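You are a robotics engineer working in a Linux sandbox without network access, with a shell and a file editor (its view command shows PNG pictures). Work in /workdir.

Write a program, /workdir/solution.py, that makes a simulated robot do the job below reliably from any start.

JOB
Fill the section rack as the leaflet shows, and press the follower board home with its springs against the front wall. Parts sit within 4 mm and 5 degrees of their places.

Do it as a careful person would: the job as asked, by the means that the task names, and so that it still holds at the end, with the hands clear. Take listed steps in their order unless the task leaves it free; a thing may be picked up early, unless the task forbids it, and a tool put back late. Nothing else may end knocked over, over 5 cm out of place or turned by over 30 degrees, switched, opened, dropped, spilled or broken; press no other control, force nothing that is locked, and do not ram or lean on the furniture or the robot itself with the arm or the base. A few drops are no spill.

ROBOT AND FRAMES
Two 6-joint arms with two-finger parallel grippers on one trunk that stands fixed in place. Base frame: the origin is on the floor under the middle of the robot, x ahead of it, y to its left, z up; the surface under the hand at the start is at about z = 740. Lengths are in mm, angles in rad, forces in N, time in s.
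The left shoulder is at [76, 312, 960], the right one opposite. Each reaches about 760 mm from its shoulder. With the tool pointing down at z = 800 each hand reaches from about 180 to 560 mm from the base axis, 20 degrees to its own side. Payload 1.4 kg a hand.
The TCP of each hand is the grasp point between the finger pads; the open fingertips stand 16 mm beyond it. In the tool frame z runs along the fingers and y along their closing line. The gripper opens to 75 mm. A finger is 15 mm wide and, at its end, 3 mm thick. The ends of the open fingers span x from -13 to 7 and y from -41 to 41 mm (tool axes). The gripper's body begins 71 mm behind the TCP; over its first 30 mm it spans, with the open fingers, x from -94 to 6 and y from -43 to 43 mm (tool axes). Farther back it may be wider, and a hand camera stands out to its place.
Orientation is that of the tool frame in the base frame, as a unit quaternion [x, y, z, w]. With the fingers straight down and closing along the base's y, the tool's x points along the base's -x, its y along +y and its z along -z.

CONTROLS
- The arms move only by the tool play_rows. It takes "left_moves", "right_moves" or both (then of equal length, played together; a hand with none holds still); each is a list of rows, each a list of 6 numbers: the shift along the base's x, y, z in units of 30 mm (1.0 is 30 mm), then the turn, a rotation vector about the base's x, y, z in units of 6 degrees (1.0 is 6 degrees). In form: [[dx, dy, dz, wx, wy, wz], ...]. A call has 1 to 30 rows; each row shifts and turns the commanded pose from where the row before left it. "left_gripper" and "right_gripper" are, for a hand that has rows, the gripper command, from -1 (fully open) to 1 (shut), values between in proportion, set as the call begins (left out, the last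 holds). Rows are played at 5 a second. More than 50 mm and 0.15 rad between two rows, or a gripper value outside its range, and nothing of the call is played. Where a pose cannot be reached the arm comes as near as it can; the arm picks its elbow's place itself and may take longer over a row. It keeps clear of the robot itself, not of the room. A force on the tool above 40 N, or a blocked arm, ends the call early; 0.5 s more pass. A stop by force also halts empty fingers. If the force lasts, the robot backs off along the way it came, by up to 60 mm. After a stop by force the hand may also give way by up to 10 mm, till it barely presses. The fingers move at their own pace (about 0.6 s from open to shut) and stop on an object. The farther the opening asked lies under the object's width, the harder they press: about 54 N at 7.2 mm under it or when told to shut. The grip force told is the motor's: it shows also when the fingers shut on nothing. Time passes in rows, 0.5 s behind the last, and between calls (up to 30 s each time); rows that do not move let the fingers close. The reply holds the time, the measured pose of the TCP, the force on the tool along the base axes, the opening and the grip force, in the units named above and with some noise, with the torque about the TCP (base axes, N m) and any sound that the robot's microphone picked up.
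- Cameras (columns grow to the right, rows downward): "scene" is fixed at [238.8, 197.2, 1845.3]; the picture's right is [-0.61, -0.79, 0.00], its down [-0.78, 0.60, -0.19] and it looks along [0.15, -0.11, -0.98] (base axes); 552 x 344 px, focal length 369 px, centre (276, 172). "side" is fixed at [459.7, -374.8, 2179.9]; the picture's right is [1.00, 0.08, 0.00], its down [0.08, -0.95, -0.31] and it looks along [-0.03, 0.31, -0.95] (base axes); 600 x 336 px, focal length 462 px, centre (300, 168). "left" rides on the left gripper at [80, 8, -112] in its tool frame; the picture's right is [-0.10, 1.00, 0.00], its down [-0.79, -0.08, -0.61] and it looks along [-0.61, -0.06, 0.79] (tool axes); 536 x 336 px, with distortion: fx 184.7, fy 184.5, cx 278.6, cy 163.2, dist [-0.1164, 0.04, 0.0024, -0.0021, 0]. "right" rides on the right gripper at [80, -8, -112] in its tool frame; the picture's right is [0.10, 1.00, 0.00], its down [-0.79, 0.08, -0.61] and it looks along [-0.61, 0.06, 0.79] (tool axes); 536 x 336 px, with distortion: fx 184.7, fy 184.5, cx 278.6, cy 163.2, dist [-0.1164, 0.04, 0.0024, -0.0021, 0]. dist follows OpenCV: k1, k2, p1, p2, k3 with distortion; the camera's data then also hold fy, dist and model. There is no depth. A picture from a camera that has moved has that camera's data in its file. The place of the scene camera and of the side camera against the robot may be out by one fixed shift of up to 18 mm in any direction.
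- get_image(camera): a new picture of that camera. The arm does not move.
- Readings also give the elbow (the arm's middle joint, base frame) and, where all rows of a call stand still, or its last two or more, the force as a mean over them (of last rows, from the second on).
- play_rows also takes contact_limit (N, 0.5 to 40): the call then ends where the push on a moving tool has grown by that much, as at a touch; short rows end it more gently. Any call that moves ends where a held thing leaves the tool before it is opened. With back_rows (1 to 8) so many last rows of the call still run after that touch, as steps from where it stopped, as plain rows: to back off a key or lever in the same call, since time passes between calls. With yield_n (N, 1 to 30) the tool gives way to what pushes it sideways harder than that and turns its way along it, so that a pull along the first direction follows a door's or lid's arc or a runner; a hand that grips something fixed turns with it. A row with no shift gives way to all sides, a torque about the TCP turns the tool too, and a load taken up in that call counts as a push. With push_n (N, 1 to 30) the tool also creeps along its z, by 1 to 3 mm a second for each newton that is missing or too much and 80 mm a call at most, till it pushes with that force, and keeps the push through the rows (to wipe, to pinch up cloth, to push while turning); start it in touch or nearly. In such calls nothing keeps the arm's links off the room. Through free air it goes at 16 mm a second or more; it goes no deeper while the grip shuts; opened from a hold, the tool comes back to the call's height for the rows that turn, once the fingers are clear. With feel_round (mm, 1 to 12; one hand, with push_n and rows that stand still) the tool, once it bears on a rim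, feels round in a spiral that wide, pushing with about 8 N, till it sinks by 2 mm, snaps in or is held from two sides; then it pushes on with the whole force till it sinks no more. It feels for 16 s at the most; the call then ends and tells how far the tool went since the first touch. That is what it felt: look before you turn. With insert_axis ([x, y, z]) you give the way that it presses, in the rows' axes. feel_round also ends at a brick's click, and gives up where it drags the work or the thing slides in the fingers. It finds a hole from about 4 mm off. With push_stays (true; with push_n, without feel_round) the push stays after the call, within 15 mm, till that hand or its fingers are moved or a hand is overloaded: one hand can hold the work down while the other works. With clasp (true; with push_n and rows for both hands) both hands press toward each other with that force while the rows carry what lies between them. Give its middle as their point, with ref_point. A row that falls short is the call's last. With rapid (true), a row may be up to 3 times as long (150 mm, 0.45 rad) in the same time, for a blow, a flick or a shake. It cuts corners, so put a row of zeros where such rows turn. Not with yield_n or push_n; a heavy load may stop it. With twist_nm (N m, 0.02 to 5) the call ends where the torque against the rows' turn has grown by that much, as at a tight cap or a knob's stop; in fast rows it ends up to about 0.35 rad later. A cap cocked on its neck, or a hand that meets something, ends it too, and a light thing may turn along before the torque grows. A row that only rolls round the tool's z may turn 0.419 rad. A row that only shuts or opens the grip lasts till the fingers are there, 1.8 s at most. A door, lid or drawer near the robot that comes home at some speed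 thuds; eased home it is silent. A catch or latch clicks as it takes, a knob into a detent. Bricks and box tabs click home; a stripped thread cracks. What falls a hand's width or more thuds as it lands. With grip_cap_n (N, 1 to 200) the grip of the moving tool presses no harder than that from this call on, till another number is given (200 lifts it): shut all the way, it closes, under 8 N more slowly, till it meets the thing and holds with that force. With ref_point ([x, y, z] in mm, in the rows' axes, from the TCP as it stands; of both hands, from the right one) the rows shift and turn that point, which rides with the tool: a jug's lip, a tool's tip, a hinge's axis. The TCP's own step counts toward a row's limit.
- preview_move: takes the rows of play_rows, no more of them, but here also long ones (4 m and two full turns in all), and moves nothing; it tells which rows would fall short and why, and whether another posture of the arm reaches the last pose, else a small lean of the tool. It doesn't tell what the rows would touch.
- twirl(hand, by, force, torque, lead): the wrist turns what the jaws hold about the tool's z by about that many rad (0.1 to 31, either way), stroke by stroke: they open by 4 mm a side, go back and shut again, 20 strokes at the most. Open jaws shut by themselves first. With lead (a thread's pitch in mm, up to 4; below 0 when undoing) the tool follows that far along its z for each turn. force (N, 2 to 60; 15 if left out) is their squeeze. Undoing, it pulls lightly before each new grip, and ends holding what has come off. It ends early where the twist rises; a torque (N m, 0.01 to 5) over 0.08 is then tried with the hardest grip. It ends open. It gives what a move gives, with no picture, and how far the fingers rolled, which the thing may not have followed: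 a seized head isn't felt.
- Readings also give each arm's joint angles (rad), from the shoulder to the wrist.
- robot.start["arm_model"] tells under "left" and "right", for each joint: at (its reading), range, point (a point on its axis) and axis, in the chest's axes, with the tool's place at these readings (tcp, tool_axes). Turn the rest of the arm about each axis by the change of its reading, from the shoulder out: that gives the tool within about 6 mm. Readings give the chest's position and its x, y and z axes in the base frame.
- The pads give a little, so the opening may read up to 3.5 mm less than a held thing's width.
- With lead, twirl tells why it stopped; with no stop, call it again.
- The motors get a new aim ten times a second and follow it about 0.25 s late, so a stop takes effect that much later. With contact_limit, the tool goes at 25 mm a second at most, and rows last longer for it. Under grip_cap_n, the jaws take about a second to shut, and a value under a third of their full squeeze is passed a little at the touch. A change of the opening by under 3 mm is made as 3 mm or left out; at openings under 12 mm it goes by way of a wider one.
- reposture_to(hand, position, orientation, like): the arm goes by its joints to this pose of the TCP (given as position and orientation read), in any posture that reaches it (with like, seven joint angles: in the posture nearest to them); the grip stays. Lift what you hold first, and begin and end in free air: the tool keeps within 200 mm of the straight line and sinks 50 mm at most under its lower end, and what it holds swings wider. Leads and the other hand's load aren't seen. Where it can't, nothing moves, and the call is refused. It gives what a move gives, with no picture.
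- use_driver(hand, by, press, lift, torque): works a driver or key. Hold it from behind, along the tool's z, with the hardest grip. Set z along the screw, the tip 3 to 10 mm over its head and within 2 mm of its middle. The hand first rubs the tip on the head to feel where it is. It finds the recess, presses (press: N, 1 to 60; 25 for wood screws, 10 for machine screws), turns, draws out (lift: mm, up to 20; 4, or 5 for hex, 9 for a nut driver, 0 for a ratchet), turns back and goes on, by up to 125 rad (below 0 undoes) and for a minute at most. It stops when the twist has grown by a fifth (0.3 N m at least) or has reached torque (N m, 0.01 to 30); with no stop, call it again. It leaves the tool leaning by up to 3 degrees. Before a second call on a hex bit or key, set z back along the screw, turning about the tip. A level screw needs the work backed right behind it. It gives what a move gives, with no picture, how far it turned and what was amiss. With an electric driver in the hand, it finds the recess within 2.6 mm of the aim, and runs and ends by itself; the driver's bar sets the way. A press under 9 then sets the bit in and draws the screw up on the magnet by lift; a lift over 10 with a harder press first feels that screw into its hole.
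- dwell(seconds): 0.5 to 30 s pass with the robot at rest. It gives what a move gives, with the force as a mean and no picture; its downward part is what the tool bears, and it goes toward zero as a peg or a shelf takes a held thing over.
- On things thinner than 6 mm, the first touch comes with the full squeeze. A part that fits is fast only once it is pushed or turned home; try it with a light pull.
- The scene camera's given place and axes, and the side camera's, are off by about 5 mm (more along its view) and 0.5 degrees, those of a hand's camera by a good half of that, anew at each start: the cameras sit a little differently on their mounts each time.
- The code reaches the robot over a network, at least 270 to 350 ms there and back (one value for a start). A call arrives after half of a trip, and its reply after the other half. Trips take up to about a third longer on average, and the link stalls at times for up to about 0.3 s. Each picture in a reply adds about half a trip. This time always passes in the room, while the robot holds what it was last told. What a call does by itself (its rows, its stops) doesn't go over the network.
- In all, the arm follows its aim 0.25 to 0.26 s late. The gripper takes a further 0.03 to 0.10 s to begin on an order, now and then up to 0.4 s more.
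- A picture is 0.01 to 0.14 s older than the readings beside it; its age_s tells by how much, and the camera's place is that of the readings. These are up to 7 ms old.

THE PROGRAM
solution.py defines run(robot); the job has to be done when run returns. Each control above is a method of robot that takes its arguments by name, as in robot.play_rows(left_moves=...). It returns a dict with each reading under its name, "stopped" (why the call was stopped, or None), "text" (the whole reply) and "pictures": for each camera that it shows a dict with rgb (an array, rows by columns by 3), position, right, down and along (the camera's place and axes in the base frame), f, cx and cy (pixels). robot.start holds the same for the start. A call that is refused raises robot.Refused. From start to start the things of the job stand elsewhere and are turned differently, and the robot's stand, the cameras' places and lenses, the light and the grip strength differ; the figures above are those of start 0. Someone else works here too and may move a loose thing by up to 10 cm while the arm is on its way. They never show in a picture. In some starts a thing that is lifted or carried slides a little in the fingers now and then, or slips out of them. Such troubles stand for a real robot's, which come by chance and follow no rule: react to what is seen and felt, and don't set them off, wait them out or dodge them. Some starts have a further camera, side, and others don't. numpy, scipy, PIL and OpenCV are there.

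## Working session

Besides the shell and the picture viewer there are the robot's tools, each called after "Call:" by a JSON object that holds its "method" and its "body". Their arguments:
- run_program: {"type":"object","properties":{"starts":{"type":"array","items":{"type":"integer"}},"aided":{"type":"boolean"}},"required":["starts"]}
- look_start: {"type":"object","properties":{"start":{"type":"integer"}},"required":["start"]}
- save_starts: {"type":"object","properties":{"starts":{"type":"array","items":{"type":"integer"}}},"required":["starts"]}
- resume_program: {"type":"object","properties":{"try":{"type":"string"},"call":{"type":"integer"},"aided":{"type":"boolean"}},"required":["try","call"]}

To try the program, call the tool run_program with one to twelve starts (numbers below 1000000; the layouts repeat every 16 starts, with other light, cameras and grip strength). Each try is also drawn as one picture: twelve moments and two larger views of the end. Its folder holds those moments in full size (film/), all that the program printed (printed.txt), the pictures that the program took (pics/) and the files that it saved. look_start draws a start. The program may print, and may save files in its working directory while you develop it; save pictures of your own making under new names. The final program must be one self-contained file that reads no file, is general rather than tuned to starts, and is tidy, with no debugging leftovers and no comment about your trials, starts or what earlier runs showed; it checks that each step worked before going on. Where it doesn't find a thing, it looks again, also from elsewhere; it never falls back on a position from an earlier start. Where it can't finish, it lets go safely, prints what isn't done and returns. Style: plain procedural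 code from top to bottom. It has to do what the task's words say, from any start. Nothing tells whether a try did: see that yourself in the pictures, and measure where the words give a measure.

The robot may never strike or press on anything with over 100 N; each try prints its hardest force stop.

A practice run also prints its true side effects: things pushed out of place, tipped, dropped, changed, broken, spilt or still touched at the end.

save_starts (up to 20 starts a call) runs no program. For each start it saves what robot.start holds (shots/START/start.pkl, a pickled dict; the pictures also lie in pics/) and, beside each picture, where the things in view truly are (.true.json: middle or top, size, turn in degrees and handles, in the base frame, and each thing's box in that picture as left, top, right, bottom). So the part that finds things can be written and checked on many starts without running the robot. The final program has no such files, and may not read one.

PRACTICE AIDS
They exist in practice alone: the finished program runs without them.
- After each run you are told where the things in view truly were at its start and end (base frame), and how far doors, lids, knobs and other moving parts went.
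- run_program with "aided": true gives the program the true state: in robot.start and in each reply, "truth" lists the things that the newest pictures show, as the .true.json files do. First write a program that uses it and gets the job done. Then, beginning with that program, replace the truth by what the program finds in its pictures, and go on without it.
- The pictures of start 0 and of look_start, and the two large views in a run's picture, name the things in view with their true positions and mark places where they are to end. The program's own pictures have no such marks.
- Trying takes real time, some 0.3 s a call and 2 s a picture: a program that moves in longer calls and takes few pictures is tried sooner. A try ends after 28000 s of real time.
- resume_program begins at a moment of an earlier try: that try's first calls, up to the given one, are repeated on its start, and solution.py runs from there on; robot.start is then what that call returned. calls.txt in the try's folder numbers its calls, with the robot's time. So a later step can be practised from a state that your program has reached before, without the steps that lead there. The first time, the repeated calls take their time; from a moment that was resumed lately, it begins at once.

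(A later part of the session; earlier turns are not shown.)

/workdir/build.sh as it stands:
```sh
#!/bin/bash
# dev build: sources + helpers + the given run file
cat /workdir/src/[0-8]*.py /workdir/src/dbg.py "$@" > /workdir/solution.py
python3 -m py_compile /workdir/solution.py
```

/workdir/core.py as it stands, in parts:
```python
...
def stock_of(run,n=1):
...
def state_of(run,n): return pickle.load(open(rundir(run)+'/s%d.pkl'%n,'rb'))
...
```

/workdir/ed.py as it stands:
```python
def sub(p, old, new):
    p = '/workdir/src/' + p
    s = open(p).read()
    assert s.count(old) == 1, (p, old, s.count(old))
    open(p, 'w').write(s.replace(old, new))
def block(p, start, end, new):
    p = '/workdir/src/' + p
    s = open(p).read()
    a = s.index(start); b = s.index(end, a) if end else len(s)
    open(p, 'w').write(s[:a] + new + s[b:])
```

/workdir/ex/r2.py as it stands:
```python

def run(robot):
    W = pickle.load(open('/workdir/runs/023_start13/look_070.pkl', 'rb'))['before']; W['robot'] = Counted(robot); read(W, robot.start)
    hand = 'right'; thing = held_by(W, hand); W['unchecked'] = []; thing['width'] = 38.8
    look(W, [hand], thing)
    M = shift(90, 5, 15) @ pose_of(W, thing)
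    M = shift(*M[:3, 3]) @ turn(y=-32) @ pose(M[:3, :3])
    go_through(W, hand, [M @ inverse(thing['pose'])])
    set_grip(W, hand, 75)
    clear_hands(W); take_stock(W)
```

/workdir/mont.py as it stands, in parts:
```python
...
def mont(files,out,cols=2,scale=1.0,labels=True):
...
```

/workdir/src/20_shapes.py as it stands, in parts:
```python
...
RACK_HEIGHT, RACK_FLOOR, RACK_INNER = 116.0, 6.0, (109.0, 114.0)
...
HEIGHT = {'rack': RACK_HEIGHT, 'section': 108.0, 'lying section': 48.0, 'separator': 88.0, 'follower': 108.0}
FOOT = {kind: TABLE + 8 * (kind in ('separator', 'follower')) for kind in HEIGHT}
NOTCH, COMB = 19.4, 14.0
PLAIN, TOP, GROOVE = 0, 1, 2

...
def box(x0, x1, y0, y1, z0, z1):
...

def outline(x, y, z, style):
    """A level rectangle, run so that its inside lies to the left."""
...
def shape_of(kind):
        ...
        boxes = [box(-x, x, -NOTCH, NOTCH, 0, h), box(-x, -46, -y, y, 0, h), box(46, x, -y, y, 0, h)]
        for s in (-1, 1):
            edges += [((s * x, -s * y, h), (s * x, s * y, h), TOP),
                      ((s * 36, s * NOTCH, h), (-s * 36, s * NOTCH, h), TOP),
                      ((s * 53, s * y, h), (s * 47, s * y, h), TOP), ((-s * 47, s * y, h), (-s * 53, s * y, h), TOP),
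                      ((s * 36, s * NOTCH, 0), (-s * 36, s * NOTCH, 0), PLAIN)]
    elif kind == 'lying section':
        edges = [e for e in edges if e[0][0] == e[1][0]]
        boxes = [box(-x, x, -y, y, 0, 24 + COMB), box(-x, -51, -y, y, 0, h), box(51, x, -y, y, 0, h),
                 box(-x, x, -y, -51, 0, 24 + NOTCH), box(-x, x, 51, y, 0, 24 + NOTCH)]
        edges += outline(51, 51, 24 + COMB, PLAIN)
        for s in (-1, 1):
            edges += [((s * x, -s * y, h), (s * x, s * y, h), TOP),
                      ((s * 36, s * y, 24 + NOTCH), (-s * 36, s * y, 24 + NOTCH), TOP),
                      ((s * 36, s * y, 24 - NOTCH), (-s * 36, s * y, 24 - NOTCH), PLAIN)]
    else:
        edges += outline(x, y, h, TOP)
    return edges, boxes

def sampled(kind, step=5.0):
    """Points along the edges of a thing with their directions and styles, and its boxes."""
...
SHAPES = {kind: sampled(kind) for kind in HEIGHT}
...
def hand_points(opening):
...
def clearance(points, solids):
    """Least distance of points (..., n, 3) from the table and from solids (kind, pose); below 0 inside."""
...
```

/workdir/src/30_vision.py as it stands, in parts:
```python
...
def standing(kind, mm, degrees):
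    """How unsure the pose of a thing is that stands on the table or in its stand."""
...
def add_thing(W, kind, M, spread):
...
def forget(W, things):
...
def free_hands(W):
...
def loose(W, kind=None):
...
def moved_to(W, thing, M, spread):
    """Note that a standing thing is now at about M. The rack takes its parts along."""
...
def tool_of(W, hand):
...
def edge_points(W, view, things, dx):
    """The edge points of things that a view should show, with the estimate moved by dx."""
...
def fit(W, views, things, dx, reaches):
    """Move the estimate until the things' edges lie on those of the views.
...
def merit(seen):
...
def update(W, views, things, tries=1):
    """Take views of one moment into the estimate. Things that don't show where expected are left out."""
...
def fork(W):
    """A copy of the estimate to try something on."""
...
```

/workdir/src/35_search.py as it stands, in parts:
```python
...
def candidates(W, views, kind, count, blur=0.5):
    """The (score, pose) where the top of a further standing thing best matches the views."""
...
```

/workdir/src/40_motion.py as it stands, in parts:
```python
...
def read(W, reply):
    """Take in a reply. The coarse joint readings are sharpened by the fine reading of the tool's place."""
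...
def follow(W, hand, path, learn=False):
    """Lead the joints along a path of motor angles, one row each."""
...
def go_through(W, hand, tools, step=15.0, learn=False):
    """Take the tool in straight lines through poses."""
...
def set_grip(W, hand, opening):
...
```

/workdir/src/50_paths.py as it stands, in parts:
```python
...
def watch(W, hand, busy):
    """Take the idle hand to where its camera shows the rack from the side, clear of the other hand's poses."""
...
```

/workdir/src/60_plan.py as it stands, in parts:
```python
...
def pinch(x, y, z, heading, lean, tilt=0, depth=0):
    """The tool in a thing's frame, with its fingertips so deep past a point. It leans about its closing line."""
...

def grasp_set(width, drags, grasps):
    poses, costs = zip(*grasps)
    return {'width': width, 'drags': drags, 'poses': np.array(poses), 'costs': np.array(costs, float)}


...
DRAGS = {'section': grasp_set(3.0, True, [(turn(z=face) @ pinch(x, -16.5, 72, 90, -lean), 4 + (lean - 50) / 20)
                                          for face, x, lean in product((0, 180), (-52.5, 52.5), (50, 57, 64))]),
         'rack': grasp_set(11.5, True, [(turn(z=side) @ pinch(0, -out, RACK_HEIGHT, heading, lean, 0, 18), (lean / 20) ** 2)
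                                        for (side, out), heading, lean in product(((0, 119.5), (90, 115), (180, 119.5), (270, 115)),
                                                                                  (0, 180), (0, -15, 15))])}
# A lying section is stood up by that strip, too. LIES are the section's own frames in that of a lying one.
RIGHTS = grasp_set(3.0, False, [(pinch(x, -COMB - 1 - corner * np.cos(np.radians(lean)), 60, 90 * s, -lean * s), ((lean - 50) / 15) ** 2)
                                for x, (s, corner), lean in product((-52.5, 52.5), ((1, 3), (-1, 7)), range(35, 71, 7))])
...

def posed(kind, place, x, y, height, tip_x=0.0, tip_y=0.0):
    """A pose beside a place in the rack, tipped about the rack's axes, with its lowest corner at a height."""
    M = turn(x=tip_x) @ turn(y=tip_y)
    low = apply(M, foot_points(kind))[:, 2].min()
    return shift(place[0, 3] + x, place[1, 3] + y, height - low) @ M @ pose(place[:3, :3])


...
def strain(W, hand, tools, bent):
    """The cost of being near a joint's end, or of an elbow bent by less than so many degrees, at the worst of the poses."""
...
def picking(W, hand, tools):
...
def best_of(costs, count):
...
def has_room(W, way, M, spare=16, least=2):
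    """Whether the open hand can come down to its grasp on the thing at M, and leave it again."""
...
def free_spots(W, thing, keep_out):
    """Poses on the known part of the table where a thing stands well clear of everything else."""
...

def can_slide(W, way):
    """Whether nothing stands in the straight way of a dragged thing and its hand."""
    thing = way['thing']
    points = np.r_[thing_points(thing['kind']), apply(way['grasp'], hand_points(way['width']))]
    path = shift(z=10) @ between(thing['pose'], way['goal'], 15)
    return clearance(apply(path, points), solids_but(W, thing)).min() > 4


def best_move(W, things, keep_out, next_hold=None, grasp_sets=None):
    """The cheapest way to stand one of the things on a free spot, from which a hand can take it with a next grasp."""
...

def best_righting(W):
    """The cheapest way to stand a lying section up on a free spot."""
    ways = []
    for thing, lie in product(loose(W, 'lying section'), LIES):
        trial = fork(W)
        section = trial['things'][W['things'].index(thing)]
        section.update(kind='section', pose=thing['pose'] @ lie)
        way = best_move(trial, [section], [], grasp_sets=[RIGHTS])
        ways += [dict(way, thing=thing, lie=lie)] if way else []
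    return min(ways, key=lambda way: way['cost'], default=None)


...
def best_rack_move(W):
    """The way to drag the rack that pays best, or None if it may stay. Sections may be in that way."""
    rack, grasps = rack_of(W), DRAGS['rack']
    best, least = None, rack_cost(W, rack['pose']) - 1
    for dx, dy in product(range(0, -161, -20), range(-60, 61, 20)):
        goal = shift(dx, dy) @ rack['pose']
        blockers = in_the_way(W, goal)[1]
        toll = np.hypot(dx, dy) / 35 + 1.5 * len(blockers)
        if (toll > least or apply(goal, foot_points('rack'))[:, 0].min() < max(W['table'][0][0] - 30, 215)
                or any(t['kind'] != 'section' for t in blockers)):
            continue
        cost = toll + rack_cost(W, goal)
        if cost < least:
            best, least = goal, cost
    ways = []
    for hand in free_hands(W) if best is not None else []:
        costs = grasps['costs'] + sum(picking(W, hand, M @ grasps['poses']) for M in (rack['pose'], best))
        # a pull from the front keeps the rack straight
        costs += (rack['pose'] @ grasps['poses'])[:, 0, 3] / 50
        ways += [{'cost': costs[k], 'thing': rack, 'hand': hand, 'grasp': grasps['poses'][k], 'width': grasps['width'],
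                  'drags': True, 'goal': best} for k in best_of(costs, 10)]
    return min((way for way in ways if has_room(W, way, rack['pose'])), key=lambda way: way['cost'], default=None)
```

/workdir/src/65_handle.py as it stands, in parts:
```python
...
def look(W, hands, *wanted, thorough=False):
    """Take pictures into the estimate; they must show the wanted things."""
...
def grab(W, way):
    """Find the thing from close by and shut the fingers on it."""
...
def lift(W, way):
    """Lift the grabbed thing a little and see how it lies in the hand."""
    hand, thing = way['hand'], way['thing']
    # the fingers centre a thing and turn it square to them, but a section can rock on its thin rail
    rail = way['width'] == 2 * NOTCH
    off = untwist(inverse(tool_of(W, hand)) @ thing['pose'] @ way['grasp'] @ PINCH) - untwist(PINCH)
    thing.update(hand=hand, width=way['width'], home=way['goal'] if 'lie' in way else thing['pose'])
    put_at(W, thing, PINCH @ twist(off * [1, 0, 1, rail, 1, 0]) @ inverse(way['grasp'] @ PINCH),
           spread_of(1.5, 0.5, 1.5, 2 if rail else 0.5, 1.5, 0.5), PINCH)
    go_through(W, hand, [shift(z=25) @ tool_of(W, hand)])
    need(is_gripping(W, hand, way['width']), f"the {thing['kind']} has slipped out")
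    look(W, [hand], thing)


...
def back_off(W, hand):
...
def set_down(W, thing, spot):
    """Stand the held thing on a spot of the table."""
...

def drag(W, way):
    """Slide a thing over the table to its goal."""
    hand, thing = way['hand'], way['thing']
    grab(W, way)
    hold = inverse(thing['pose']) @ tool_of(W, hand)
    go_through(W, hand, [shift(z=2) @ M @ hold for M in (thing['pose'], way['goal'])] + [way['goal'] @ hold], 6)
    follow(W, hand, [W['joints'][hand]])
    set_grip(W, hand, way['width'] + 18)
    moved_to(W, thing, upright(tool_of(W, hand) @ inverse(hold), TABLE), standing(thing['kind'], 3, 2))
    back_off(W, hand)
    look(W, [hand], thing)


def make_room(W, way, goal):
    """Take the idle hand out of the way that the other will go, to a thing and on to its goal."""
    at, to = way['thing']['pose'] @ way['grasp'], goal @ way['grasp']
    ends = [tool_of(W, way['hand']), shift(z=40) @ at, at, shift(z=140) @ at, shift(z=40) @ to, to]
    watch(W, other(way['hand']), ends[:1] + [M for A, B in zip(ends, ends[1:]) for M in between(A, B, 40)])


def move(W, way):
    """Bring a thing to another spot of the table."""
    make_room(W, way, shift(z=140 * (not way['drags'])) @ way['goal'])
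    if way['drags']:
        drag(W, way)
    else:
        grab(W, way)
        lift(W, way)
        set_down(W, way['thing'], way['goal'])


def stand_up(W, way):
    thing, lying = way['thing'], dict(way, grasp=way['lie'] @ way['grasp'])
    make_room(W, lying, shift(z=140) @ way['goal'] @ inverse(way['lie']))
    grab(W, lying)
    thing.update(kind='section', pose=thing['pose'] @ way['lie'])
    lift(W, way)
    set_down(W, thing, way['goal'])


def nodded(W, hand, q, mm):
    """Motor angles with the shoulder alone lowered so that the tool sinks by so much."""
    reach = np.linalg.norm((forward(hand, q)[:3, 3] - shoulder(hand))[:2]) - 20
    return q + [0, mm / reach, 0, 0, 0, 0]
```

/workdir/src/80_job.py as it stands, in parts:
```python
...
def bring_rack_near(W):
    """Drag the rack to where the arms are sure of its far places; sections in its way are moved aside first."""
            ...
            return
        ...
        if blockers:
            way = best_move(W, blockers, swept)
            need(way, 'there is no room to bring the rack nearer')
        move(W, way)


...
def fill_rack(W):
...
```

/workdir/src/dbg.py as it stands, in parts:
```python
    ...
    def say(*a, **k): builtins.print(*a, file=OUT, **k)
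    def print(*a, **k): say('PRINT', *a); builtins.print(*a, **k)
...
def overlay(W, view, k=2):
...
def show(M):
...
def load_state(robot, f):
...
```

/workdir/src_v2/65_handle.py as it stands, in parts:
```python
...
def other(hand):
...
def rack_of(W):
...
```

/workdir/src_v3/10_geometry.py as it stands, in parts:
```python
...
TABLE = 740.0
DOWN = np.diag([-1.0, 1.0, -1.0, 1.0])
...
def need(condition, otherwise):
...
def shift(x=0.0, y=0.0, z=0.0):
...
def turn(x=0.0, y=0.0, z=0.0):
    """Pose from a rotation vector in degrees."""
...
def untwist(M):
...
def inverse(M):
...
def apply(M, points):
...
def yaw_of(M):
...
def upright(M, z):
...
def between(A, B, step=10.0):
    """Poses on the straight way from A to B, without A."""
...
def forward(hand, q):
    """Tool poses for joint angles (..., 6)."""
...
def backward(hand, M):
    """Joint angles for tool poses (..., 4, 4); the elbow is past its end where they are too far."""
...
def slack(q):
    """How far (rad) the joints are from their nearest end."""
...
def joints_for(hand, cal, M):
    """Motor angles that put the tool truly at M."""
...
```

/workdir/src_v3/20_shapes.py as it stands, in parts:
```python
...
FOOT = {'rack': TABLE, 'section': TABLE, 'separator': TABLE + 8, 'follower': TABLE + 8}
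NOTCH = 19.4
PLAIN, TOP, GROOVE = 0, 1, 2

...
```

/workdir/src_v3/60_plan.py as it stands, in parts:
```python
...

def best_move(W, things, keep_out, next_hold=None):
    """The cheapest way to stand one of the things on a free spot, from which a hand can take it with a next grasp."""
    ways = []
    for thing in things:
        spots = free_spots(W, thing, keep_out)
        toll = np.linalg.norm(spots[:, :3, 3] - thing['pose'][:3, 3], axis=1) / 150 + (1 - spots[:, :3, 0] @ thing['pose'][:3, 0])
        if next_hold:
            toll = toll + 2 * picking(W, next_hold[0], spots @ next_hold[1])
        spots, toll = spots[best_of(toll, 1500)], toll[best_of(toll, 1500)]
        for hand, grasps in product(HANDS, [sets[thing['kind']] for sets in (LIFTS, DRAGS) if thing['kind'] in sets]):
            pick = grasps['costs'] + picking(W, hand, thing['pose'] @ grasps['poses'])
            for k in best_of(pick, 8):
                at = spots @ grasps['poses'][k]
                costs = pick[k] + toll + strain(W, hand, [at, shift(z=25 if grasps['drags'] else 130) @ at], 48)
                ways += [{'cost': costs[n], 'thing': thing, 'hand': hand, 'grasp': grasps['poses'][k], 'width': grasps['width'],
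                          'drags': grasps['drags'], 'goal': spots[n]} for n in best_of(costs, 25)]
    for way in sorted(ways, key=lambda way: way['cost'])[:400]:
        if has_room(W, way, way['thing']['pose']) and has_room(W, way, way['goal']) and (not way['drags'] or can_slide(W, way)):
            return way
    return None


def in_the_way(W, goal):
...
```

Call:
{"method": "resume_program", "body": {"try": "runs/023_start13", "call": 467, "aided": true}}

```text
start 13: the program ran to its end; ended at 1164 s after 45 calls; force stops 0; side effects: none; picture: runs/031_start13/film.png
truly, at the start (base frame, mm): section rack middle [431.0, 11.0, 798.0], turned -87.0 degrees; separator middle [425.0, 389.0, 792.0], turned 0.0 degrees; separator middle [425.0, 356.0, 792.0], turned 0.0 degrees; separator middle [425.0, 321.0, 792.0], turned 0.0 degrees; comb section middle [521.0, 237.0, 794.0], turned -88.0 degrees; comb section middle [506.0, -247.0, 794.0], turned -99.0 degrees; comb section middle [436.0, 223.0, 794.0], turned -97.0 degrees; comb section middle [420.0, -251.0, 794.0], turned -93.0 degrees; comb section middle [346.0, 226.0, 794.0], turned -88.0 degrees; comb section middle [334.0, -218.0, 794.0], turned -90.0 degrees; comb section middle [268.0, 237.0, 794.0], turned -89.0 degrees; comb section middle [245.0, -208.0, 794.0], turned -82.0 degrees; sprung follower board middle [425.0, -354.0, 802.0], turned -180.0 degrees
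truly, at the end (base frame, mm): section rack middle [360.0, -6.0, 798.0], turned -87.0 degrees; separator middle [320.0, -8.0, 800.0], turned -87.0 degrees; separator middle [371.0, -6.0, 800.0], turned -87.0 degrees; separator middle [423.0, -3.0, 800.0], turned -87.0 degrees; comb section middle [521.0, 237.0, 794.0], turned -88.0 degrees; comb section middle [506.0, -247.0, 794.0], turned -99.0 degrees; comb section middle [446.0, 52.0, 800.0], turned 93.0 degrees; comb section middle [451.0, -56.0, 800.0], turned 93.0 degrees; comb section middle [395.0, 51.0, 800.0], turned 93.0 degrees; comb section middle [401.0, -58.0, 800.0], turned 93.0 degrees; comb section middle [342.0, 42.0, 800.0], turned 93.0 degrees; comb section middle [336.0, -198.0, 794.0], turned -84.0 degrees; sprung follower board middle [425.0, -354.0, 802.0], turned -180.0 degrees
```

```bash
cd /workdir; cat runs/031*/out.txt | cut -c1-260
```

```text
    1 run       92 c [ 196.  -128.3   79.6] z 25.1..26.1 rot [-0.6 -0.3  4.8] T [ 196.7 -126.5   80. ] tilt 0 foot 26 R 360 -6 -87
STATE s1 t 1054.2 calls 3
stock 18 views rac(360,-2,-86) sec(337,-195,97) sec(508,-242,82) sec(518,242,92) fol(428,-356,-179)
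   l dq [0.1 0.8 0.1 2.2 1.5 0.5] sag [ 0.3 -0.1  0.5] base [ 6.8  1.3 -0.5  0.  -0.  -0. ] mount [ 2.2  0.8 -0.2] [-0.1 -0.3  0.2]
   r dq [ 0.4  1.2  0.4 -3.1 -0.8  1.5] sag [ 0.4 -0.2  0.2] base [-8.4 -2.7  1.3 -0.  -0.   0. ] mount [1.3 3.4 3.8] [-0.2 -0.1  0.3]
STATE s2 t 1163.3 calls 45
```

```bash
cd /workdir && sed -i 's/turn(y=-32)/turn(y=-50)/; s/shift(90, 5, 15)/shift(130, 0, 10)/' ex/r2.py && ./build.sh ex/r2.py
```

```text
(no output)
```

Call:
{"method": "resume_program", "body": {"try": "runs/023_start13", "call": 467, "aided": true}}

```text
start 13: the program ran to its end; ended at 1167 s after 46 calls; force stops 0; side effects: none; picture: runs/032_start13/film.png
truly, at the start (base frame, mm): section rack middle [431.0, 11.0, 798.0], turned -87.0 degrees; separator middle [425.0, 389.0, 792.0], turned 0.0 degrees; separator middle [425.0, 356.0, 792.0], turned 0.0 degrees; separator middle [425.0, 321.0, 792.0], turned 0.0 degrees; comb section middle [521.0, 237.0, 794.0], turned -88.0 degrees; comb section middle [506.0, -247.0, 794.0], turned -99.0 degrees; comb section middle [436.0, 223.0, 794.0], turned -97.0 degrees; comb section middle [420.0, -251.0, 794.0], turned -93.0 degrees; comb section middle [346.0, 226.0, 794.0], turned -88.0 degrees; comb section middle [334.0, -218.0, 794.0], turned -90.0 degrees; comb section middle [268.0, 237.0, 794.0], turned -89.0 degrees; comb section middle [245.0, -208.0, 794.0], turned -82.0 degrees; sprung follower board middle [425.0, -354.0, 802.0], turned -180.0 degrees
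truly, at the end (base frame, mm): section rack middle [360.0, -6.0, 798.0], turned -87.0 degrees; separator middle [320.0, -8.0, 800.0], turned -87.0 degrees; separator middle [371.0, -6.0, 800.0], turned -87.0 degrees; separator middle [423.0, -3.0, 800.0], turned -87.0 degrees; comb section middle [521.0, 237.0, 794.0], turned -88.0 degrees; comb section middle [506.0, -247.0, 794.0], turned -99.0 degrees; comb section middle [446.0, 52.0, 800.0], turned 93.0 degrees; comb section middle [451.0, -56.0, 800.0], turned 93.0 degrees; comb section middle [395.0, 51.0, 800.0], turned 93.0 degrees; comb section middle [401.0, -58.0, 800.0], turned 93.0 degrees; comb section middle [342.0, 42.0, 800.0], turned 93.0 degrees; comb section middle [320.0, -211.0, 764.0], turned -93.0 degrees; sprung follower board middle [425.0, -354.0, 802.0], turned -180.0 degrees
```

```bash
cd /workdir; cat runs/032*/out.txt | cut -c1-260
```

```text
    1 run       92 c [ 196.  -128.3   79.6] z 25.1..26.1 rot [-0.6 -0.3  4.9] T [ 196.7 -126.5   80. ] tilt 0 foot 26 R 360 -6 -87
STATE s1 t 1055.2 calls 3
stock 18 views rac(360,-2,-86) sec(508,-242,82) sec(518,242,93) fol(428,-356,-179) lyi(321,-208,88)
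   l dq [0.1 0.8 0.1 2.2 1.5 0.5] sag [ 0.3 -0.1  0.5] base [ 6.8  1.2 -0.4  0.  -0.  -0. ] mount [ 2.2  0.8 -0.1] [-0.1 -0.3  0.2]
   r dq [ 0.4  1.1  0.4 -3.1 -0.8  1.5] sag [ 0.4 -0.3  0.2] base [-8.  -2.6  0.9 -0.  -0.   0. ] mount [1.3 3.4 3.7] [-0.2 -0.1  0.2]
STATE s2 t 1166.4 calls 46
```

```bash
cd /workdir && cat > t39.py <<'EOF'
from core import *
import core
W0,views,T=stock_of('032_start13',2) if os.path.exists('runs/032_start13/stock_2.pkl') else None
W=state_of('032_start13',2)
t=loose(W,'lying section')[0]
tr=fork(W); forget(tr,loose(tr,'lying section'))
print([(round(s,2),M[:2,3],round(yaw_of(M))) for s,M in candidates(tr,views,'lying section',3)])
print('as upright',[(round(s,2),M[:2,3],round(yaw_of(M))) for s,M in candidates(tr,views,'section',2)])
ims=[]
for k,v in enumerate(views):
    uv=edge_points(W,v,[t],np.zeros(len(W['cov'])))[0]
    if len(uv)>60 and np.ptp(uv,axis=0).max()>60:
        c=uv.mean(0); im=overlay(W,v,4); x,y=int(c[0]*4),int(c[1]*4); im=np.pad(im,((300,300),(300,300),(0,0)))
        ims.append(im[y+50:y+550,x+50:x+550])
mont(ims[:6],'v/a.jpg',3) if 0 else cv2.imwrite('v/a.jpg',np.hstack(ims[:4]))
for comb in (10,12,14,16,18):
    core.COMB=comb; SHAPES['lying section']=sampled('lying section')
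    print(comb,fit(W,views,[t],np.zeros(len(W['cov'])),(3,2.5,2))[2], [merit(fit(tr2,views,[add_thing(tr2,'lying section',t['pose']@turn(z=a),standing('section',3,1))],np.zeros(len(W['cov'])),(8,5,3,2.5,2))[2]).round() for a,tr2 in ((0,fork(tr)),(90,fork(tr)))])
EOF
python3 t39.py
```

```text
[(np.float64(0.55), array([ 320., -210.]), 88), (np.float64(0.25), array([664., 176.]), 80), (np.float64(0.22), array([674.,  50.]), 44)]
as upright [(np.float64(0.22), array([ 668., -142.]), 80), (np.float64(0.21), array([652.,  26.]), 48)]
10 [(848, np.float64(0.6406967370486993))] [np.float64(288.0), np.float64(173.0)]
12 [(851, np.float64(0.6734277983634643))] [np.float64(318.0), np.float64(212.0)]
14 [(852, np.float64(0.7160794945558233))] [np.float64(354.0), np.float64(246.0)]
16 [(855, np.float64(0.7451218791183183))] [np.float64(381.0), np.float64(266.0)]
18 [(897, np.float64(0.750393808854481))] [np.float64(405.0), np.float64(283.0)]
```

View /workdir/v/a.jpg

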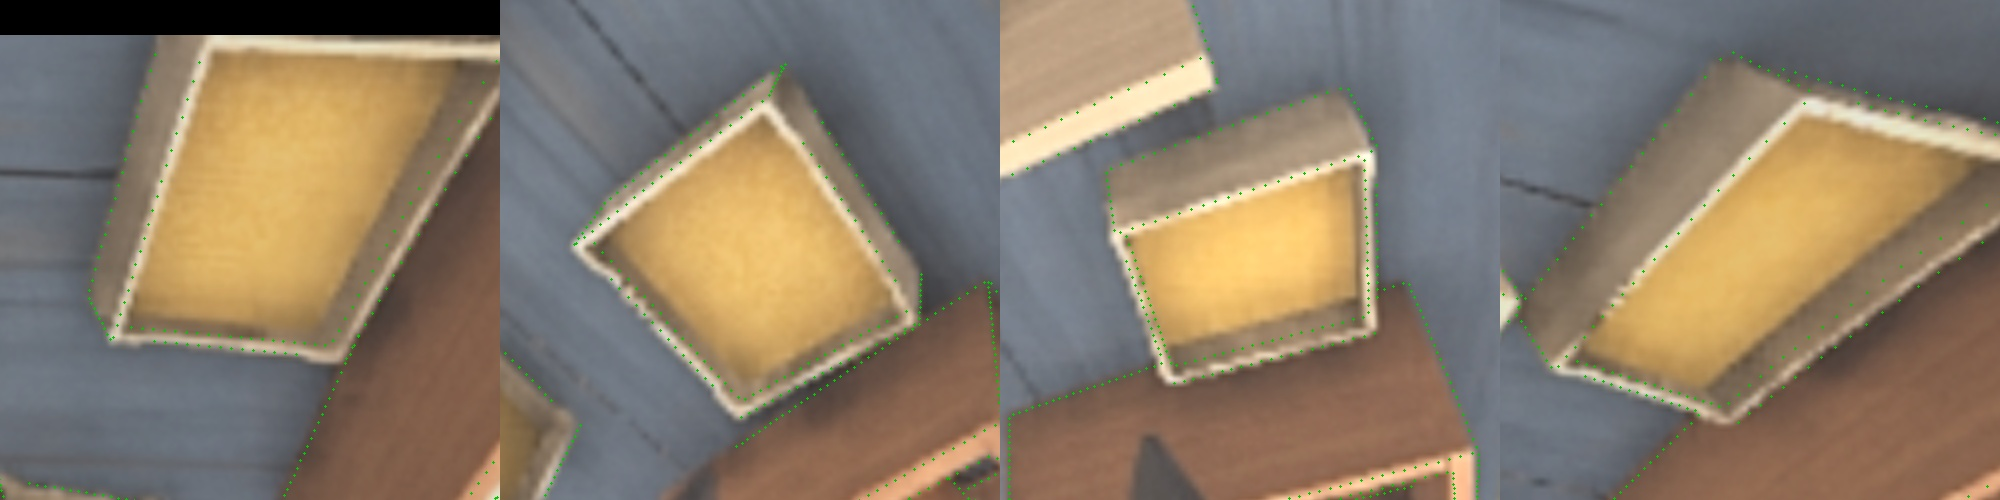

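```bash
cd /workdir && sed -i 's/for comb in (10,12,14,16,18):/for comb in (0,1,2,3,4,6,8):/' t39.py && python3 t39.py
```

```text
[(np.float64(0.55), array([ 320., -210.]), 88), (np.float64(0.25), array([664., 176.]), 80), (np.float64(0.22), array([674.,  50.]), 44)]
as upright [(np.float64(0.22), array([ 668., -142.]), 80), (np.float64(0.21), array([652.,  26.]), 48)]
0 [(833, np.float64(0.766543818429271))] [np.float64(390.0), np.float64(306.0)]
1 [(836, np.float64(0.7385138401380057))] [np.float64(368.0), np.float64(314.0)]
2 [(838, np.float64(0.6964976545686605))] [np.float64(336.0), np.float64(313.0)]
3 [(838, np.float64(0.6574111859235088))] [np.float64(303.0), np.float64(295.0)]
4 [(840, np.float64(0.6305270678562906))] [np.float64(278.0), np.float64(271.0)]
6 [(843, np.float64(0.6202991648337253))] [np.float64(268.0), np.float64(200.0)]
8 [(847, np.float64(0.6293343872266473))] [np.float64(280.0), np.float64(137.0)]
```

```bash
cd /workdir && python3 - <<'EOF'
from ed import *
sub('20_shapes.py', "NOTCH, COMB = 19.4, 14.0\n", "NOTCH = 19.4\n")
sub('20_shapes.py', "box(-x, x, -y, y, 0, 24 + COMB)", "box(-x, x, -y, y, 0, 24)")
sub('20_shapes.py', "outline(51, 51, 24 + COMB, PLAIN)", "outline(51, 51, 24.3, PLAIN)")
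block('60_plan.py', "def grasp_set(", "def posed(", '''def grasp_set(width, grasps):
    poses, costs = zip(*grasps)
    return {'width': width, 'poses': np.array(poses), 'costs': np.array(costs, float)}


def top_grasps(kind, width, depth, aside, tilts, span):
    """Grasps across a part's top edge that keep the fingers within a span of its middle."""
    grasps = []
    for heading, lean, tilt, along in product((0, 180), range(-35, 36, 5), tilts, (0, -0.5, 0.5, -1, 1)):
        M = pinch(along * aside, 0, HEIGHT[kind] - 1.5, heading, lean, tilt, depth + width / 2 * abs(np.sin(np.radians(tilt))))
        points = apply(M, hand_points(width))
        if np.abs(points[points[:, 2] < HEIGHT[kind], 0]).max() < span:
            grasps.append((M, (lean / 25) ** 2 + (tilt / 9) ** 2 + 0.7 * along ** 2))
    return grasp_set(width, grasps)


def wall_grasps():
    """Grasps on a side wall of a section, slanting down into either face, with the inner finger clear of rails and comb."""
    grasps, lying = [], shift(z=TABLE)
    for x, s, lean in product((-52.5, 52.5), (1, -1), range(36, 73, 6)):
        M = pinch(x, -13, 52, 90 * s, -lean * s)
        if clearance(apply(lying @ LIES[0] @ M, hand_points(21)), [('lying section', lying)]) > 3:
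            grasps += [(turn(z=face) @ M, 3 + ((lean - 50) / 20) ** 2) for face in (0, 180)]
    return grasp_set(3.0, grasps)


# The two frames of a lying section in which either rail is its top.
LIES = [turn(z=angle) @ shift(0, -54, 24) @ turn(x=-90) for angle in (0, 180)]
TOPS = {'section': top_grasps('section', 2 * NOTCH, 8, 15, (0, -5, 5, -10, 10), 36),
        'separator': top_grasps('separator', 2.0, 20, 50, (0,), 110),
        'follower': top_grasps('follower', 10.0, 12, 25, (0,), 55)}
WALLS = wall_grasps()
RIMS = grasp_set(11.5, [(turn(z=side) @ pinch(0, -out, RACK_HEIGHT, heading, lean, 0, 18), (lean / 20) ** 2)
                        for (side, out), heading, lean in product(((0, 119.5), (90, 115), (180, 119.5), (270, 115)), (0, 180), (0, -15, 15))])


''')
import re
for f in ('60_plan.py','65_handle.py','70_insert.py','80_job.py'):
    s=open('src/'+f).read().replace('LIFTS','TOPS'); open('src/'+f,'w').write(s)
block('60_plan.py', "def can_slide", "def best_righting", '''def best_move(W, things, keep_out, next_hold=None):
    """The cheapest way to stand one of the things on a free spot, from which a hand can take it with a next grasp."""
    ways = []
    for thing in things:
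        spots = free_spots(W, thing, keep_out)
        toll = np.linalg.norm(spots[:, :3, 3] - thing['pose'][:3, 3], axis=1) / 150 + (1 - spots[:, :3, 0] @ thing['pose'][:3, 0])
        if next_hold:
            toll = toll + 2 * picking(W, next_hold[0], spots @ next_hold[1])
        spots, toll = spots[best_of(toll, 1500)], toll[best_of(toll, 1500)]
        grasp_sets = [TOPS[thing['kind']]] * int(thing['pose'][2, 2] > 0.9) + [WALLS] * (thing['kind'] == 'section')
        for hand, grasps in product(free_hands(W), grasp_sets):
            pick = grasps['costs'] + picking(W, hand, thing['pose'] @ grasps['poses'])
            picks = [{'cost': pick[k], 'thing': thing, 'hand': hand, 'grasp': grasps['poses'][k], 'width': grasps['width']}
                     for k in best_of(pick, 24)]
            for way in [way for way in picks if has_room(W, way, thing['pose'])][:8]:
                at = spots @ way['grasp']
                costs = way['cost'] + toll + strain(W, hand, [at, shift(z=130) @ at], 48)
                ways += [dict(way, cost=costs[n], goal=spots[n]) for n in best_of(costs, 40)]
    return next((way for way in sorted(ways, key=lambda way: way['cost']) if has_room(W, way, way['goal'])), None)


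''')
sub('60_plan.py', "best_move(trial, [section], [], grasp_sets=[RIGHTS])", "best_move(trial, [section], [])")
sub('60_plan.py', "    rack, grasps = rack_of(W), DRAGS['rack']\n", "    rack, grasps = rack_of(W), RIMS\n")
sub('60_plan.py', "'drags': True, 'goal': best}", "'goal': best}")
block('65_handle.py', "def drag(", "def nodded(", '''def make_room(W, way, goal):
    """Take the idle hand out of the way that the other will go, to a thing and on to its goal."""
    at, to = way['thing']['pose'] @ way['grasp'], goal @ way['grasp']
    ends = [tool_of(W, way['hand']), shift(z=40) @ at, at, shift(z=140) @ at, shift(z=40) @ to, to]
    watch(W, other(way['hand']), ends[:1] + [M for A, B in zip(ends, ends[1:]) for M in between(A, B, 40)])


def drag(W, way):
    """Slide the rack over the table to its goal."""
    hand, rack = way['hand'], way['thing']
    make_room(W, way, way['goal'])
    grab(W, way)
    hold = inverse(rack['pose']) @ tool_of(W, hand)
    go_through(W, hand, [shift(z=2) @ M @ hold for M in (rack['pose'], way['goal'])] + [way['goal'] @ hold], 6)
    follow(W, hand, [W['joints'][hand]])
    set_grip(W, hand, way['width'] + 18)
    moved_to(W, rack, upright(tool_of(W, hand) @ inverse(hold), TABLE), standing('rack', 3, 2))
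    back_off(W, hand)
    look(W, [hand], rack)


def move(W, way):
    """Stand a part on another spot of the table; a lying section is turned upright on the way."""
    thing, lie = way['thing'], way.get('lie', np.eye(4))
    as_found = dict(way, grasp=lie @ way['grasp'])
    make_room(W, as_found, shift(z=140) @ way['goal'] @ inverse(lie))
    grab(W, as_found)
    thing.update(kind=thing['kind'].split()[-1], pose=thing['pose'] @ lie)
    lift(W, way)
    thing['home'] = way['goal']
    set_down(W, thing, way['goal'])


''')
sub('65_handle.py', "home=way['goal'] if 'lie' in way else thing['pose'])", "home=way['goal'] if 'lie' in way else thing['pose'])")
sub('65_handle.py', "    thing['home'] = way['goal']\n", "")
sub('80_job.py', "        stand_up(W, way)\n", "        move(W, way)\n")
sub('80_job.py', """            way = best_move(W, blockers, swept)
            need(way, 'there is no room to bring the rack nearer')
        move(W, way)
""", """            aside = best_move(W, blockers, swept)
            need(aside, 'there is no room to bring the rack nearer')
            move(W, aside)
        else:
            drag(W, way)
""")
EOF
cat t31.py; python3 - <<'EOF'
from core import *
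print(len(WALLS['poses']), [show(M) for M in WALLS['poses'][::2]])
W=state_of('032_start13',2); t0=time.time()
way=best_righting(W); print(time.time()-t0, way['hand'], way['cost'], show(way['grasp']), show(way['goal']), show(way['thing']['pose']@way['lie']@way['grasp']))
EOF
```

```text
import core
from core import *
from plan_draw import draw
def world(n):
    W=pickle.load(open('v/W%d.pkl'%(48+n),'rb'))
    forget(W,W['things'])
    for k,M in truth_of(n): add_thing(W,k,M,standing(k,1,1))
    note_table(W)
    return W
S=[];EX=[]
def fmove(W,way):
    t=way['thing']; S.append('[%s %s%d %s %.1f (%.0f,%.0f)>(%.0f,%.0f,%.0f)]'%('drag' if way['drags'] else 'move',t['kind'][:3],W['things'].index(t),way['hand'][0],way['cost'],*t['pose'][:2,3],*way['goal'][:2,3],yaw_of(inverse(t['pose'])@way['goal'])))
    moved_to(W,t,way['goal'],np.zeros(6)); EX.append((t['kind'],way['goal']))
def fpick(W,way):
    t=way['thing']; q=joints_for(way['hand'],W['cal'][way['hand']],rack_of(W)['pose']@posed(t['kind'],way['goal'],0,0,110)@way['grasp'])
    h=release_height(W,t,way['goal'],way['grasp'],way['width']+4)
    S.append('%s%d:%.1f/%.0f/h%.0f'%(way['hand'][0],W['things'].index(t),way['cost'],np.degrees(q[2]),h-way['goal'][2,3]))
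def finsert(W,t,place):
    t['place']=place; t['pose']=rack_of(W)['pose']@place
core.move,core.pick,core.insert,core.make_room=fmove,fpick,finsert,lambda *a:0
if __name__=='__main__':
  for n in map(int,sys.argv[1:]):
    S.clear();EX.clear(); W=world(n); t0=time.time()
    try: bring_rack_near(W); t1=time.time(); fill_rack(W)
    except Trouble as e: S.append('TROUBLE %s'%e)
    print(n,'%.0fs+%.0fs'%(t1-t0,time.time()-t1),' '.join(S),flush=True)
    cv2.imwrite('v/plan%02d.png'%n,draw(truth_of(n),str(n),extra=EX))
48 ['[-52.5 -24.9  62.7] [-90.  48. 180.]', '[-52.5 -25.9  61.4] [-90.  54. 180.]', '[-52.5 -26.9  60. ] [-90.  60. 180.]', '[-52.5 -27.6  58.5] [-90.  66. 180.]', '[-52.5 -28.2  56.9] [-90.  72. 180.]', '[-52.5 -22.4  64.9] [ 90. -36. 180.]', '[-52.5 -23.7  63.9] [ 90. -42. 180.]', '[-52.5 -24.9  62.7] [ 90. -48. 180.]', '[-52.5 -25.9  61.4] [ 90. -54. 180.]', '[-52.5 -26.9  60. ] [ 90. -60. 180.]', '[-52.5 -27.6  58.5] [ 90. -66. 180.]', '[-52.5 -28.2  56.9] [ 90. -72. 180.]', '[ 52.5 -24.9  62.7] [-90.  48. 180.]', '[ 52.5 -25.9  61.4] [-90.  54. 180.]', '[ 52.5 -26.9  60. ] [-90.  60. 180.]', '[ 52.5 -27.6  58.5] [-90.  66. 180.]', '[ 52.5 -28.2  56.9] [-90.  72. 180.]', '[ 52.5 -22.4  64.9] [ 90. -36. 180.]', '[ 52.5 -23.7  63.9] [ 90. -42. 180.]', '[ 52.5 -24.9  62.7] [ 90. -48. 180.]', '[ 52.5 -25.9  61.4] [ 90. -54. 180.]', '[ 52.5 -26.9  60. ] [ 90. -60. 180.]', '[ 52.5 -27.6  58.5] [ 90. -66. 180.]', '[ 52.5 -28.2  56.9] [ 90. -72. 180.]']
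0.986229658126831 right 4.432685972499211 [-52.5 -25.9  61.4] [ 90. -54. 180.] [ 330.  -180.8  740. ] [-2.1  0.   0. ] [ 311.6 -260.5  790. ] [177.9  36.  180. ]
```

```bash
cd /workdir && tail -2 runs/032_start13/calls.txt; cat > ex/r2.py <<'EOF'

def run(robot):
    W = load_state(robot, '/workdir/runs/032_start13/s2.pkl')
    move(W, best_righting(W))
    fill_rack(W)
EOF
./build.sh ex/r2.py
```

```text
512 1161.6 s get_image
513 1166.4 s play_rows
```

Call:
{"method": "resume_program", "body": {"try": "runs/032_start13", "call": 513, "aided": true}}

```text
start 13: the program crashed; ended at 1188 s after 7 calls; force stops 0; side effects: none; picture: runs/033_start13/film.png
truly, at the start (base frame, mm): section rack middle [431.0, 11.0, 798.0], turned -87.0 degrees; separator middle [425.0, 389.0, 792.0], turned 0.0 degrees; separator middle [425.0, 356.0, 792.0], turned 0.0 degrees; separator middle [425.0, 321.0, 792.0], turned 0.0 degrees; comb section middle [521.0, 237.0, 794.0], turned -88.0 degrees; comb section middle [506.0, -247.0, 794.0], turned -99.0 degrees; comb section middle [436.0, 223.0, 794.0], turned -97.0 degrees; comb section middle [420.0, -251.0, 794.0], turned -93.0 degrees; comb section middle [346.0, 226.0, 794.0], turned -88.0 degrees; comb section middle [334.0, -218.0, 794.0], turned -90.0 degrees; comb section middle [268.0, 237.0, 794.0], turned -89.0 degrees; comb section middle [245.0, -208.0, 794.0], turned -82.0 degrees; sprung follower board middle [425.0, -354.0, 802.0], turned -180.0 degrees
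truly, at the end (base frame, mm): section rack middle [360.0, -6.0, 798.0], turned -87.0 degrees; separator middle [320.0, -8.0, 800.0], turned -87.0 degrees; separator middle [371.0, -6.0, 800.0], turned -87.0 degrees; separator middle [423.0, -3.0, 800.0], turned -87.0 degrees; comb section middle [521.0, 237.0, 794.0], turned -88.0 degrees; comb section middle [506.0, -247.0, 794.0], turned -99.0 degrees; comb section middle [446.0, 52.0, 800.0], turned 93.0 degrees; comb section middle [451.0, -56.0, 800.0], turned 93.0 degrees; comb section middle [395.0, 51.0, 800.0], turned 93.0 degrees; comb section middle [401.0, -58.0, 800.0], turned 93.0 degrees; comb section middle [342.0, 42.0, 800.0], turned 93.0 degrees; comb section middle [320.0, -211.0, 764.0], turned -93.0 degrees; sprung follower board middle [425.0, -354.0, 802.0], turned -180.0 degrees
Traceback (most recent call last):
  File "solution.py", line 1838, in run
    move(W, best_righting(W))
    ~~~~^^^^^^^^^^^^^^^^^^^^^
  File "solution.py", line 1375, in move
    grab(W, as_found)
    ~~~~^^^^^^^^^^^^^
  File "solution.py", line 1778, in <lambda>
    globals()[name] = lambda *a, **k: f(inner, *a, **k)
                                      ~^^^^^^^^^^^^^^^^
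  File "solution.py", line 1813, in _
    try: f(W, way)
         ~^^^^^^^^
  File "solution.py", line 1297, in grab
    settle(W, hand, thing['pose'] @ grasp @ shift(z=-25), 3)
    ~~~~~~^^^^^^^^^^^^^^^^^^^^^^^^^^^^^^^^^^^^^^^^^^^^^^^^^^
  File "solution.py", line 896, in settle
    go_through(W, hand, [goal], learn=True)
    ~~~~~~~~~~^^^^^^^^^^^^^^^^^^^^^^^^^^^^^
  File "solution.py", line 863, in go_through
    follow(W, hand, path, learn)
    ~~~~~~^^^^^^^^^^^^^^^^^^^^^^
  File "solution.py", line 853, in follow
    play(W, hand, np.array(commands + [commands[-1]] * 3 + [goal + lead_for(W, hand, goal, np.zeros(6))]))
    ~~~~^^^^^^^^^^^^^^^^^^^^^^^^^^^^^^^^^^^^^^^^^^^^^^^^^^^^^^^^^^^^^^^^^^^^^^^^^^^^^^^^^^^^^^^^^^^^^^^^^^
  File "solution.py", line 841, in play
    need(not reply['stopped'] and 'out of reach' not in reply['text'], f"the {hand} arm stopped short: {reply['stopped']}")
    ~~~~^^^^^^^^^^^^^^^^^^^^^^^^^^^^^^^^^^^^^^^^^^^^^^^^^^^^^^^^^^^^^^^^^^^^^^^^^^^^^^^^^^^^^^^^^^^^^^^^^^^^^^^^^^^^^^^^^^^
  File "solution.py", line 1778, in <lambda>
    globals()[name] = lambda *a, **k: f(inner, *a, **k)
                                      ~^^^^^^^^^^^^^^^^
  File "solution.py", line 1830, in _
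    f(c, why)
    ~^^^^^^^^
  File "solution.py", line 21, in need
    raise Trouble(otherwise)
<run_path>.Trouble: the right arm stopped short: None
```

```bash
cd /workdir; cat runs/033*/out.txt | cut -c1-200
```

```text
-- lying section 12 at [ 321. -208.] right cost 4.4 G [-52.5   7.4  49.9] [  90.   36. -180.] -> [ 330. -181.] -2 t 1174.8
    1 grab      90 c [201.9 -51.4  24. ] z -0.2..0.1 rot [ 0.1 -0.  -5.8] 
  !! play_rows None ["right hand out of reach, approached as far as the arm can: row 4 (row 4: the arm would meet the robot's body; short by 9.0 mm and 0.035 rad)", "right joints allow a turn about th
TROUBLE the right arm stopped short: None in run>move>grab>settle>go_through>follow>play
      grip 20.7
```

```bash
cd /workdir && grep '!!' runs/033*/out.txt | cut -c200-600; python3 - <<'EOF'
from core import *
W=state_of('032_start13',2)
way=best_righting(W); M=way['thing']['pose']@way['lie']@way['grasp']
for d in (0,-25,-40):
    q=joints_for('right',W['cal']['right'],M@shift(z=d)); print(np.degrees(q), forward('right',q)[:3,3])
EOF
```

```text
he tool's z of: [1.92, -2.443]"] [array([ 14., -16., 161.,  -2., 100.,  12.])]
[ 12.14   1.29 160.03 -13.76  98.92  10.55] [ 311.39 -264.17  785.67]
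[ 13.24  -8.62 161.05  -4.7   99.54  11.48] [ 296.4  -263.8   806.07]
[ 13.99 -14.56 161.19   1.23  99.95  12.11] [ 287.41 -263.61  818.3 ]
```

View /workdir/runs/033_start13/film.png

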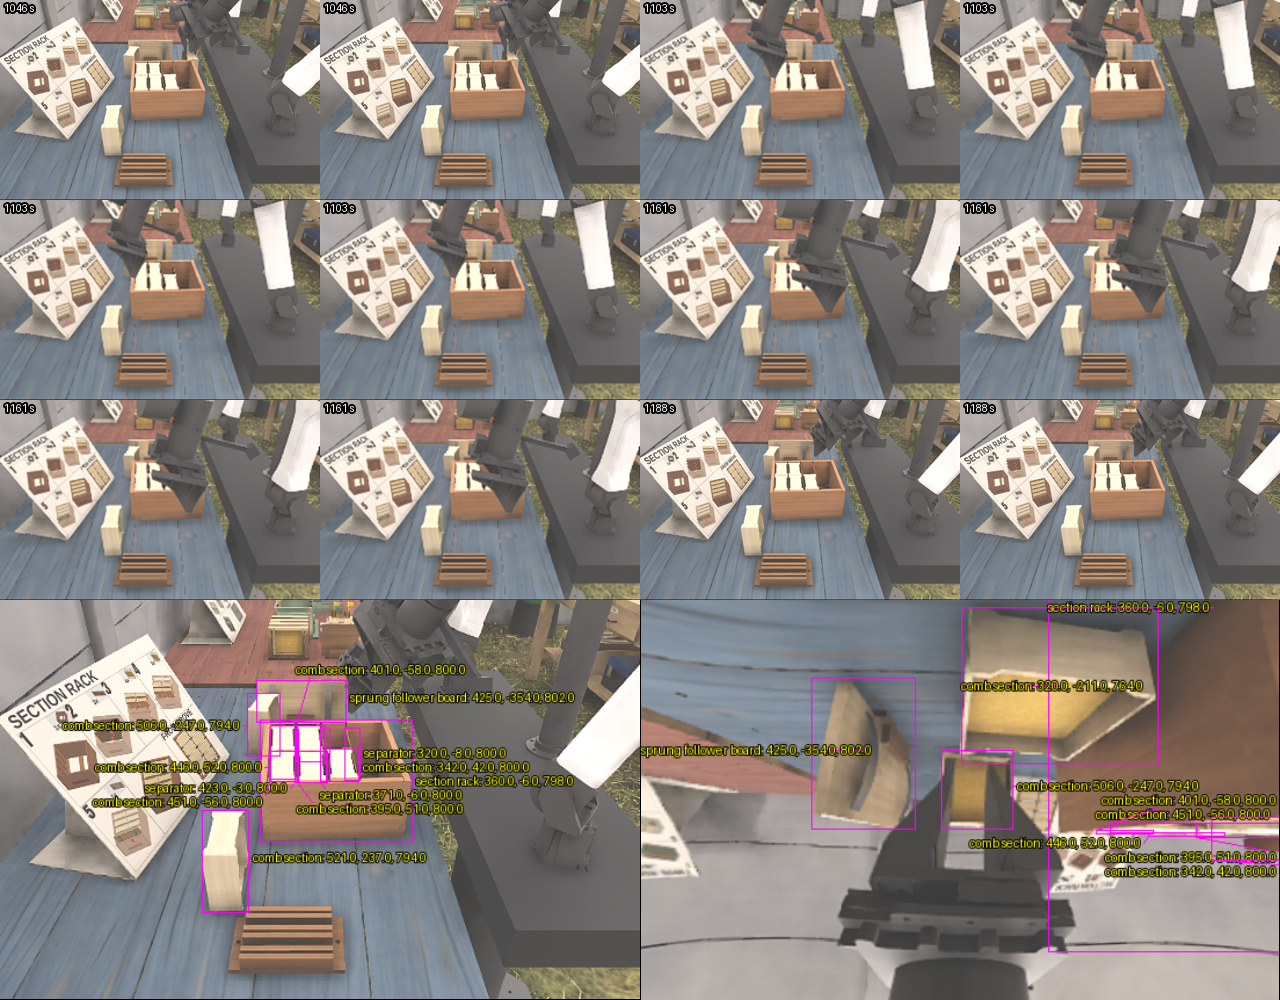

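```bash
cd /workdir && cat > ex/r2.py <<'EOF'

def run(robot):
    import re
    W = load_state(robot, '/workdir/runs/032_start13/s2.pkl'); rng = np.random.default_rng(1); out = []; h = 'right'
    while len(out) < 220:
        M = shift(rng.uniform(150, 380), rng.uniform(-520, 20), rng.uniform(780, 1000)) @ turn(z=rng.uniform(-90, 90)) @ turn(y=-rng.uniform(0, 75)) @ turn(z=rng.uniform(-130, 130)) @ DOWN
        q = backward(h, M)
        if slack(q) < 0.03 or apply(M, hand_points(75))[:, 0].min() > 200: continue
        q0 = backward(h, W['command'][h]); P = forward(h, q0 + (q - q0) * np.arange(1, 31)[:, None] / 30); rows = []; last = W['command'][h]
        for step in P:
            rows.append(np.r_[(step[:3, 3] - last[:3, 3]) / 30, np.degrees(untwist(step @ inverse(last))[3:]) / 6].tolist()); last = step
        r = robot.preview_move(**{h + '_moves': rows})
        m = re.search(r'row (\d+): ([^;]*);', r['text'])
        out.append((P, int(m.group(1)) if m else 0, m.group(2) if m else ''))
    pickle.dump(out, open('probe.pkl', 'wb')); say(r['text'])
EOF
./build.sh ex/r2.py
```

```text
(no output)
```

Call:
{"method": "resume_program", "body": {"try": "runs/032_start13", "call": 513, "aided": true}}

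```text
start 13: the program ran to its end; ended at 1251 s after 220 calls; force stops 0; side effects: none; picture: runs/034_start13/film.png
truly, at the start (base frame, mm): section rack middle [431.0, 11.0, 798.0], turned -87.0 degrees; separator middle [425.0, 389.0, 792.0], turned 0.0 degrees; separator middle [425.0, 356.0, 792.0], turned 0.0 degrees; separator middle [425.0, 321.0, 792.0], turned 0.0 degrees; comb section middle [521.0, 237.0, 794.0], turned -88.0 degrees; comb section middle [506.0, -247.0, 794.0], turned -99.0 degrees; comb section middle [436.0, 223.0, 794.0], turned -97.0 degrees; comb section middle [420.0, -251.0, 794.0], turned -93.0 degrees; comb section middle [346.0, 226.0, 794.0], turned -88.0 degrees; comb section middle [334.0, -218.0, 794.0], turned -90.0 degrees; comb section middle [268.0, 237.0, 794.0], turned -89.0 degrees; comb section middle [245.0, -208.0, 794.0], turned -82.0 degrees; sprung follower board middle [425.0, -354.0, 802.0], turned -180.0 degrees
truly, at the end (base frame, mm): section rack middle [360.0, -6.0, 798.0], turned -87.0 degrees; separator middle [320.0, -8.0, 800.0], turned -87.0 degrees; separator middle [371.0, -6.0, 800.0], turned -87.0 degrees; separator middle [423.0, -3.0, 800.0], turned -87.0 degrees; comb section middle [521.0, 237.0, 794.0], turned -88.0 degrees; comb section middle [506.0, -247.0, 794.0], turned -99.0 degrees; comb section middle [446.0, 52.0, 800.0], turned 93.0 degrees; comb section middle [451.0, -56.0, 800.0], turned 93.0 degrees; comb section middle [395.0, 51.0, 800.0], turned 93.0 degrees; comb section middle [401.0, -58.0, 800.0], turned 93.0 degrees; comb section middle [342.0, 42.0, 800.0], turned 93.0 degrees; comb section middle [320.0, -211.0, 764.0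], turned -93.0 degrees; sprung follower board middle [425.0, -354.0, 802.0], turned -180.0 degrees
```

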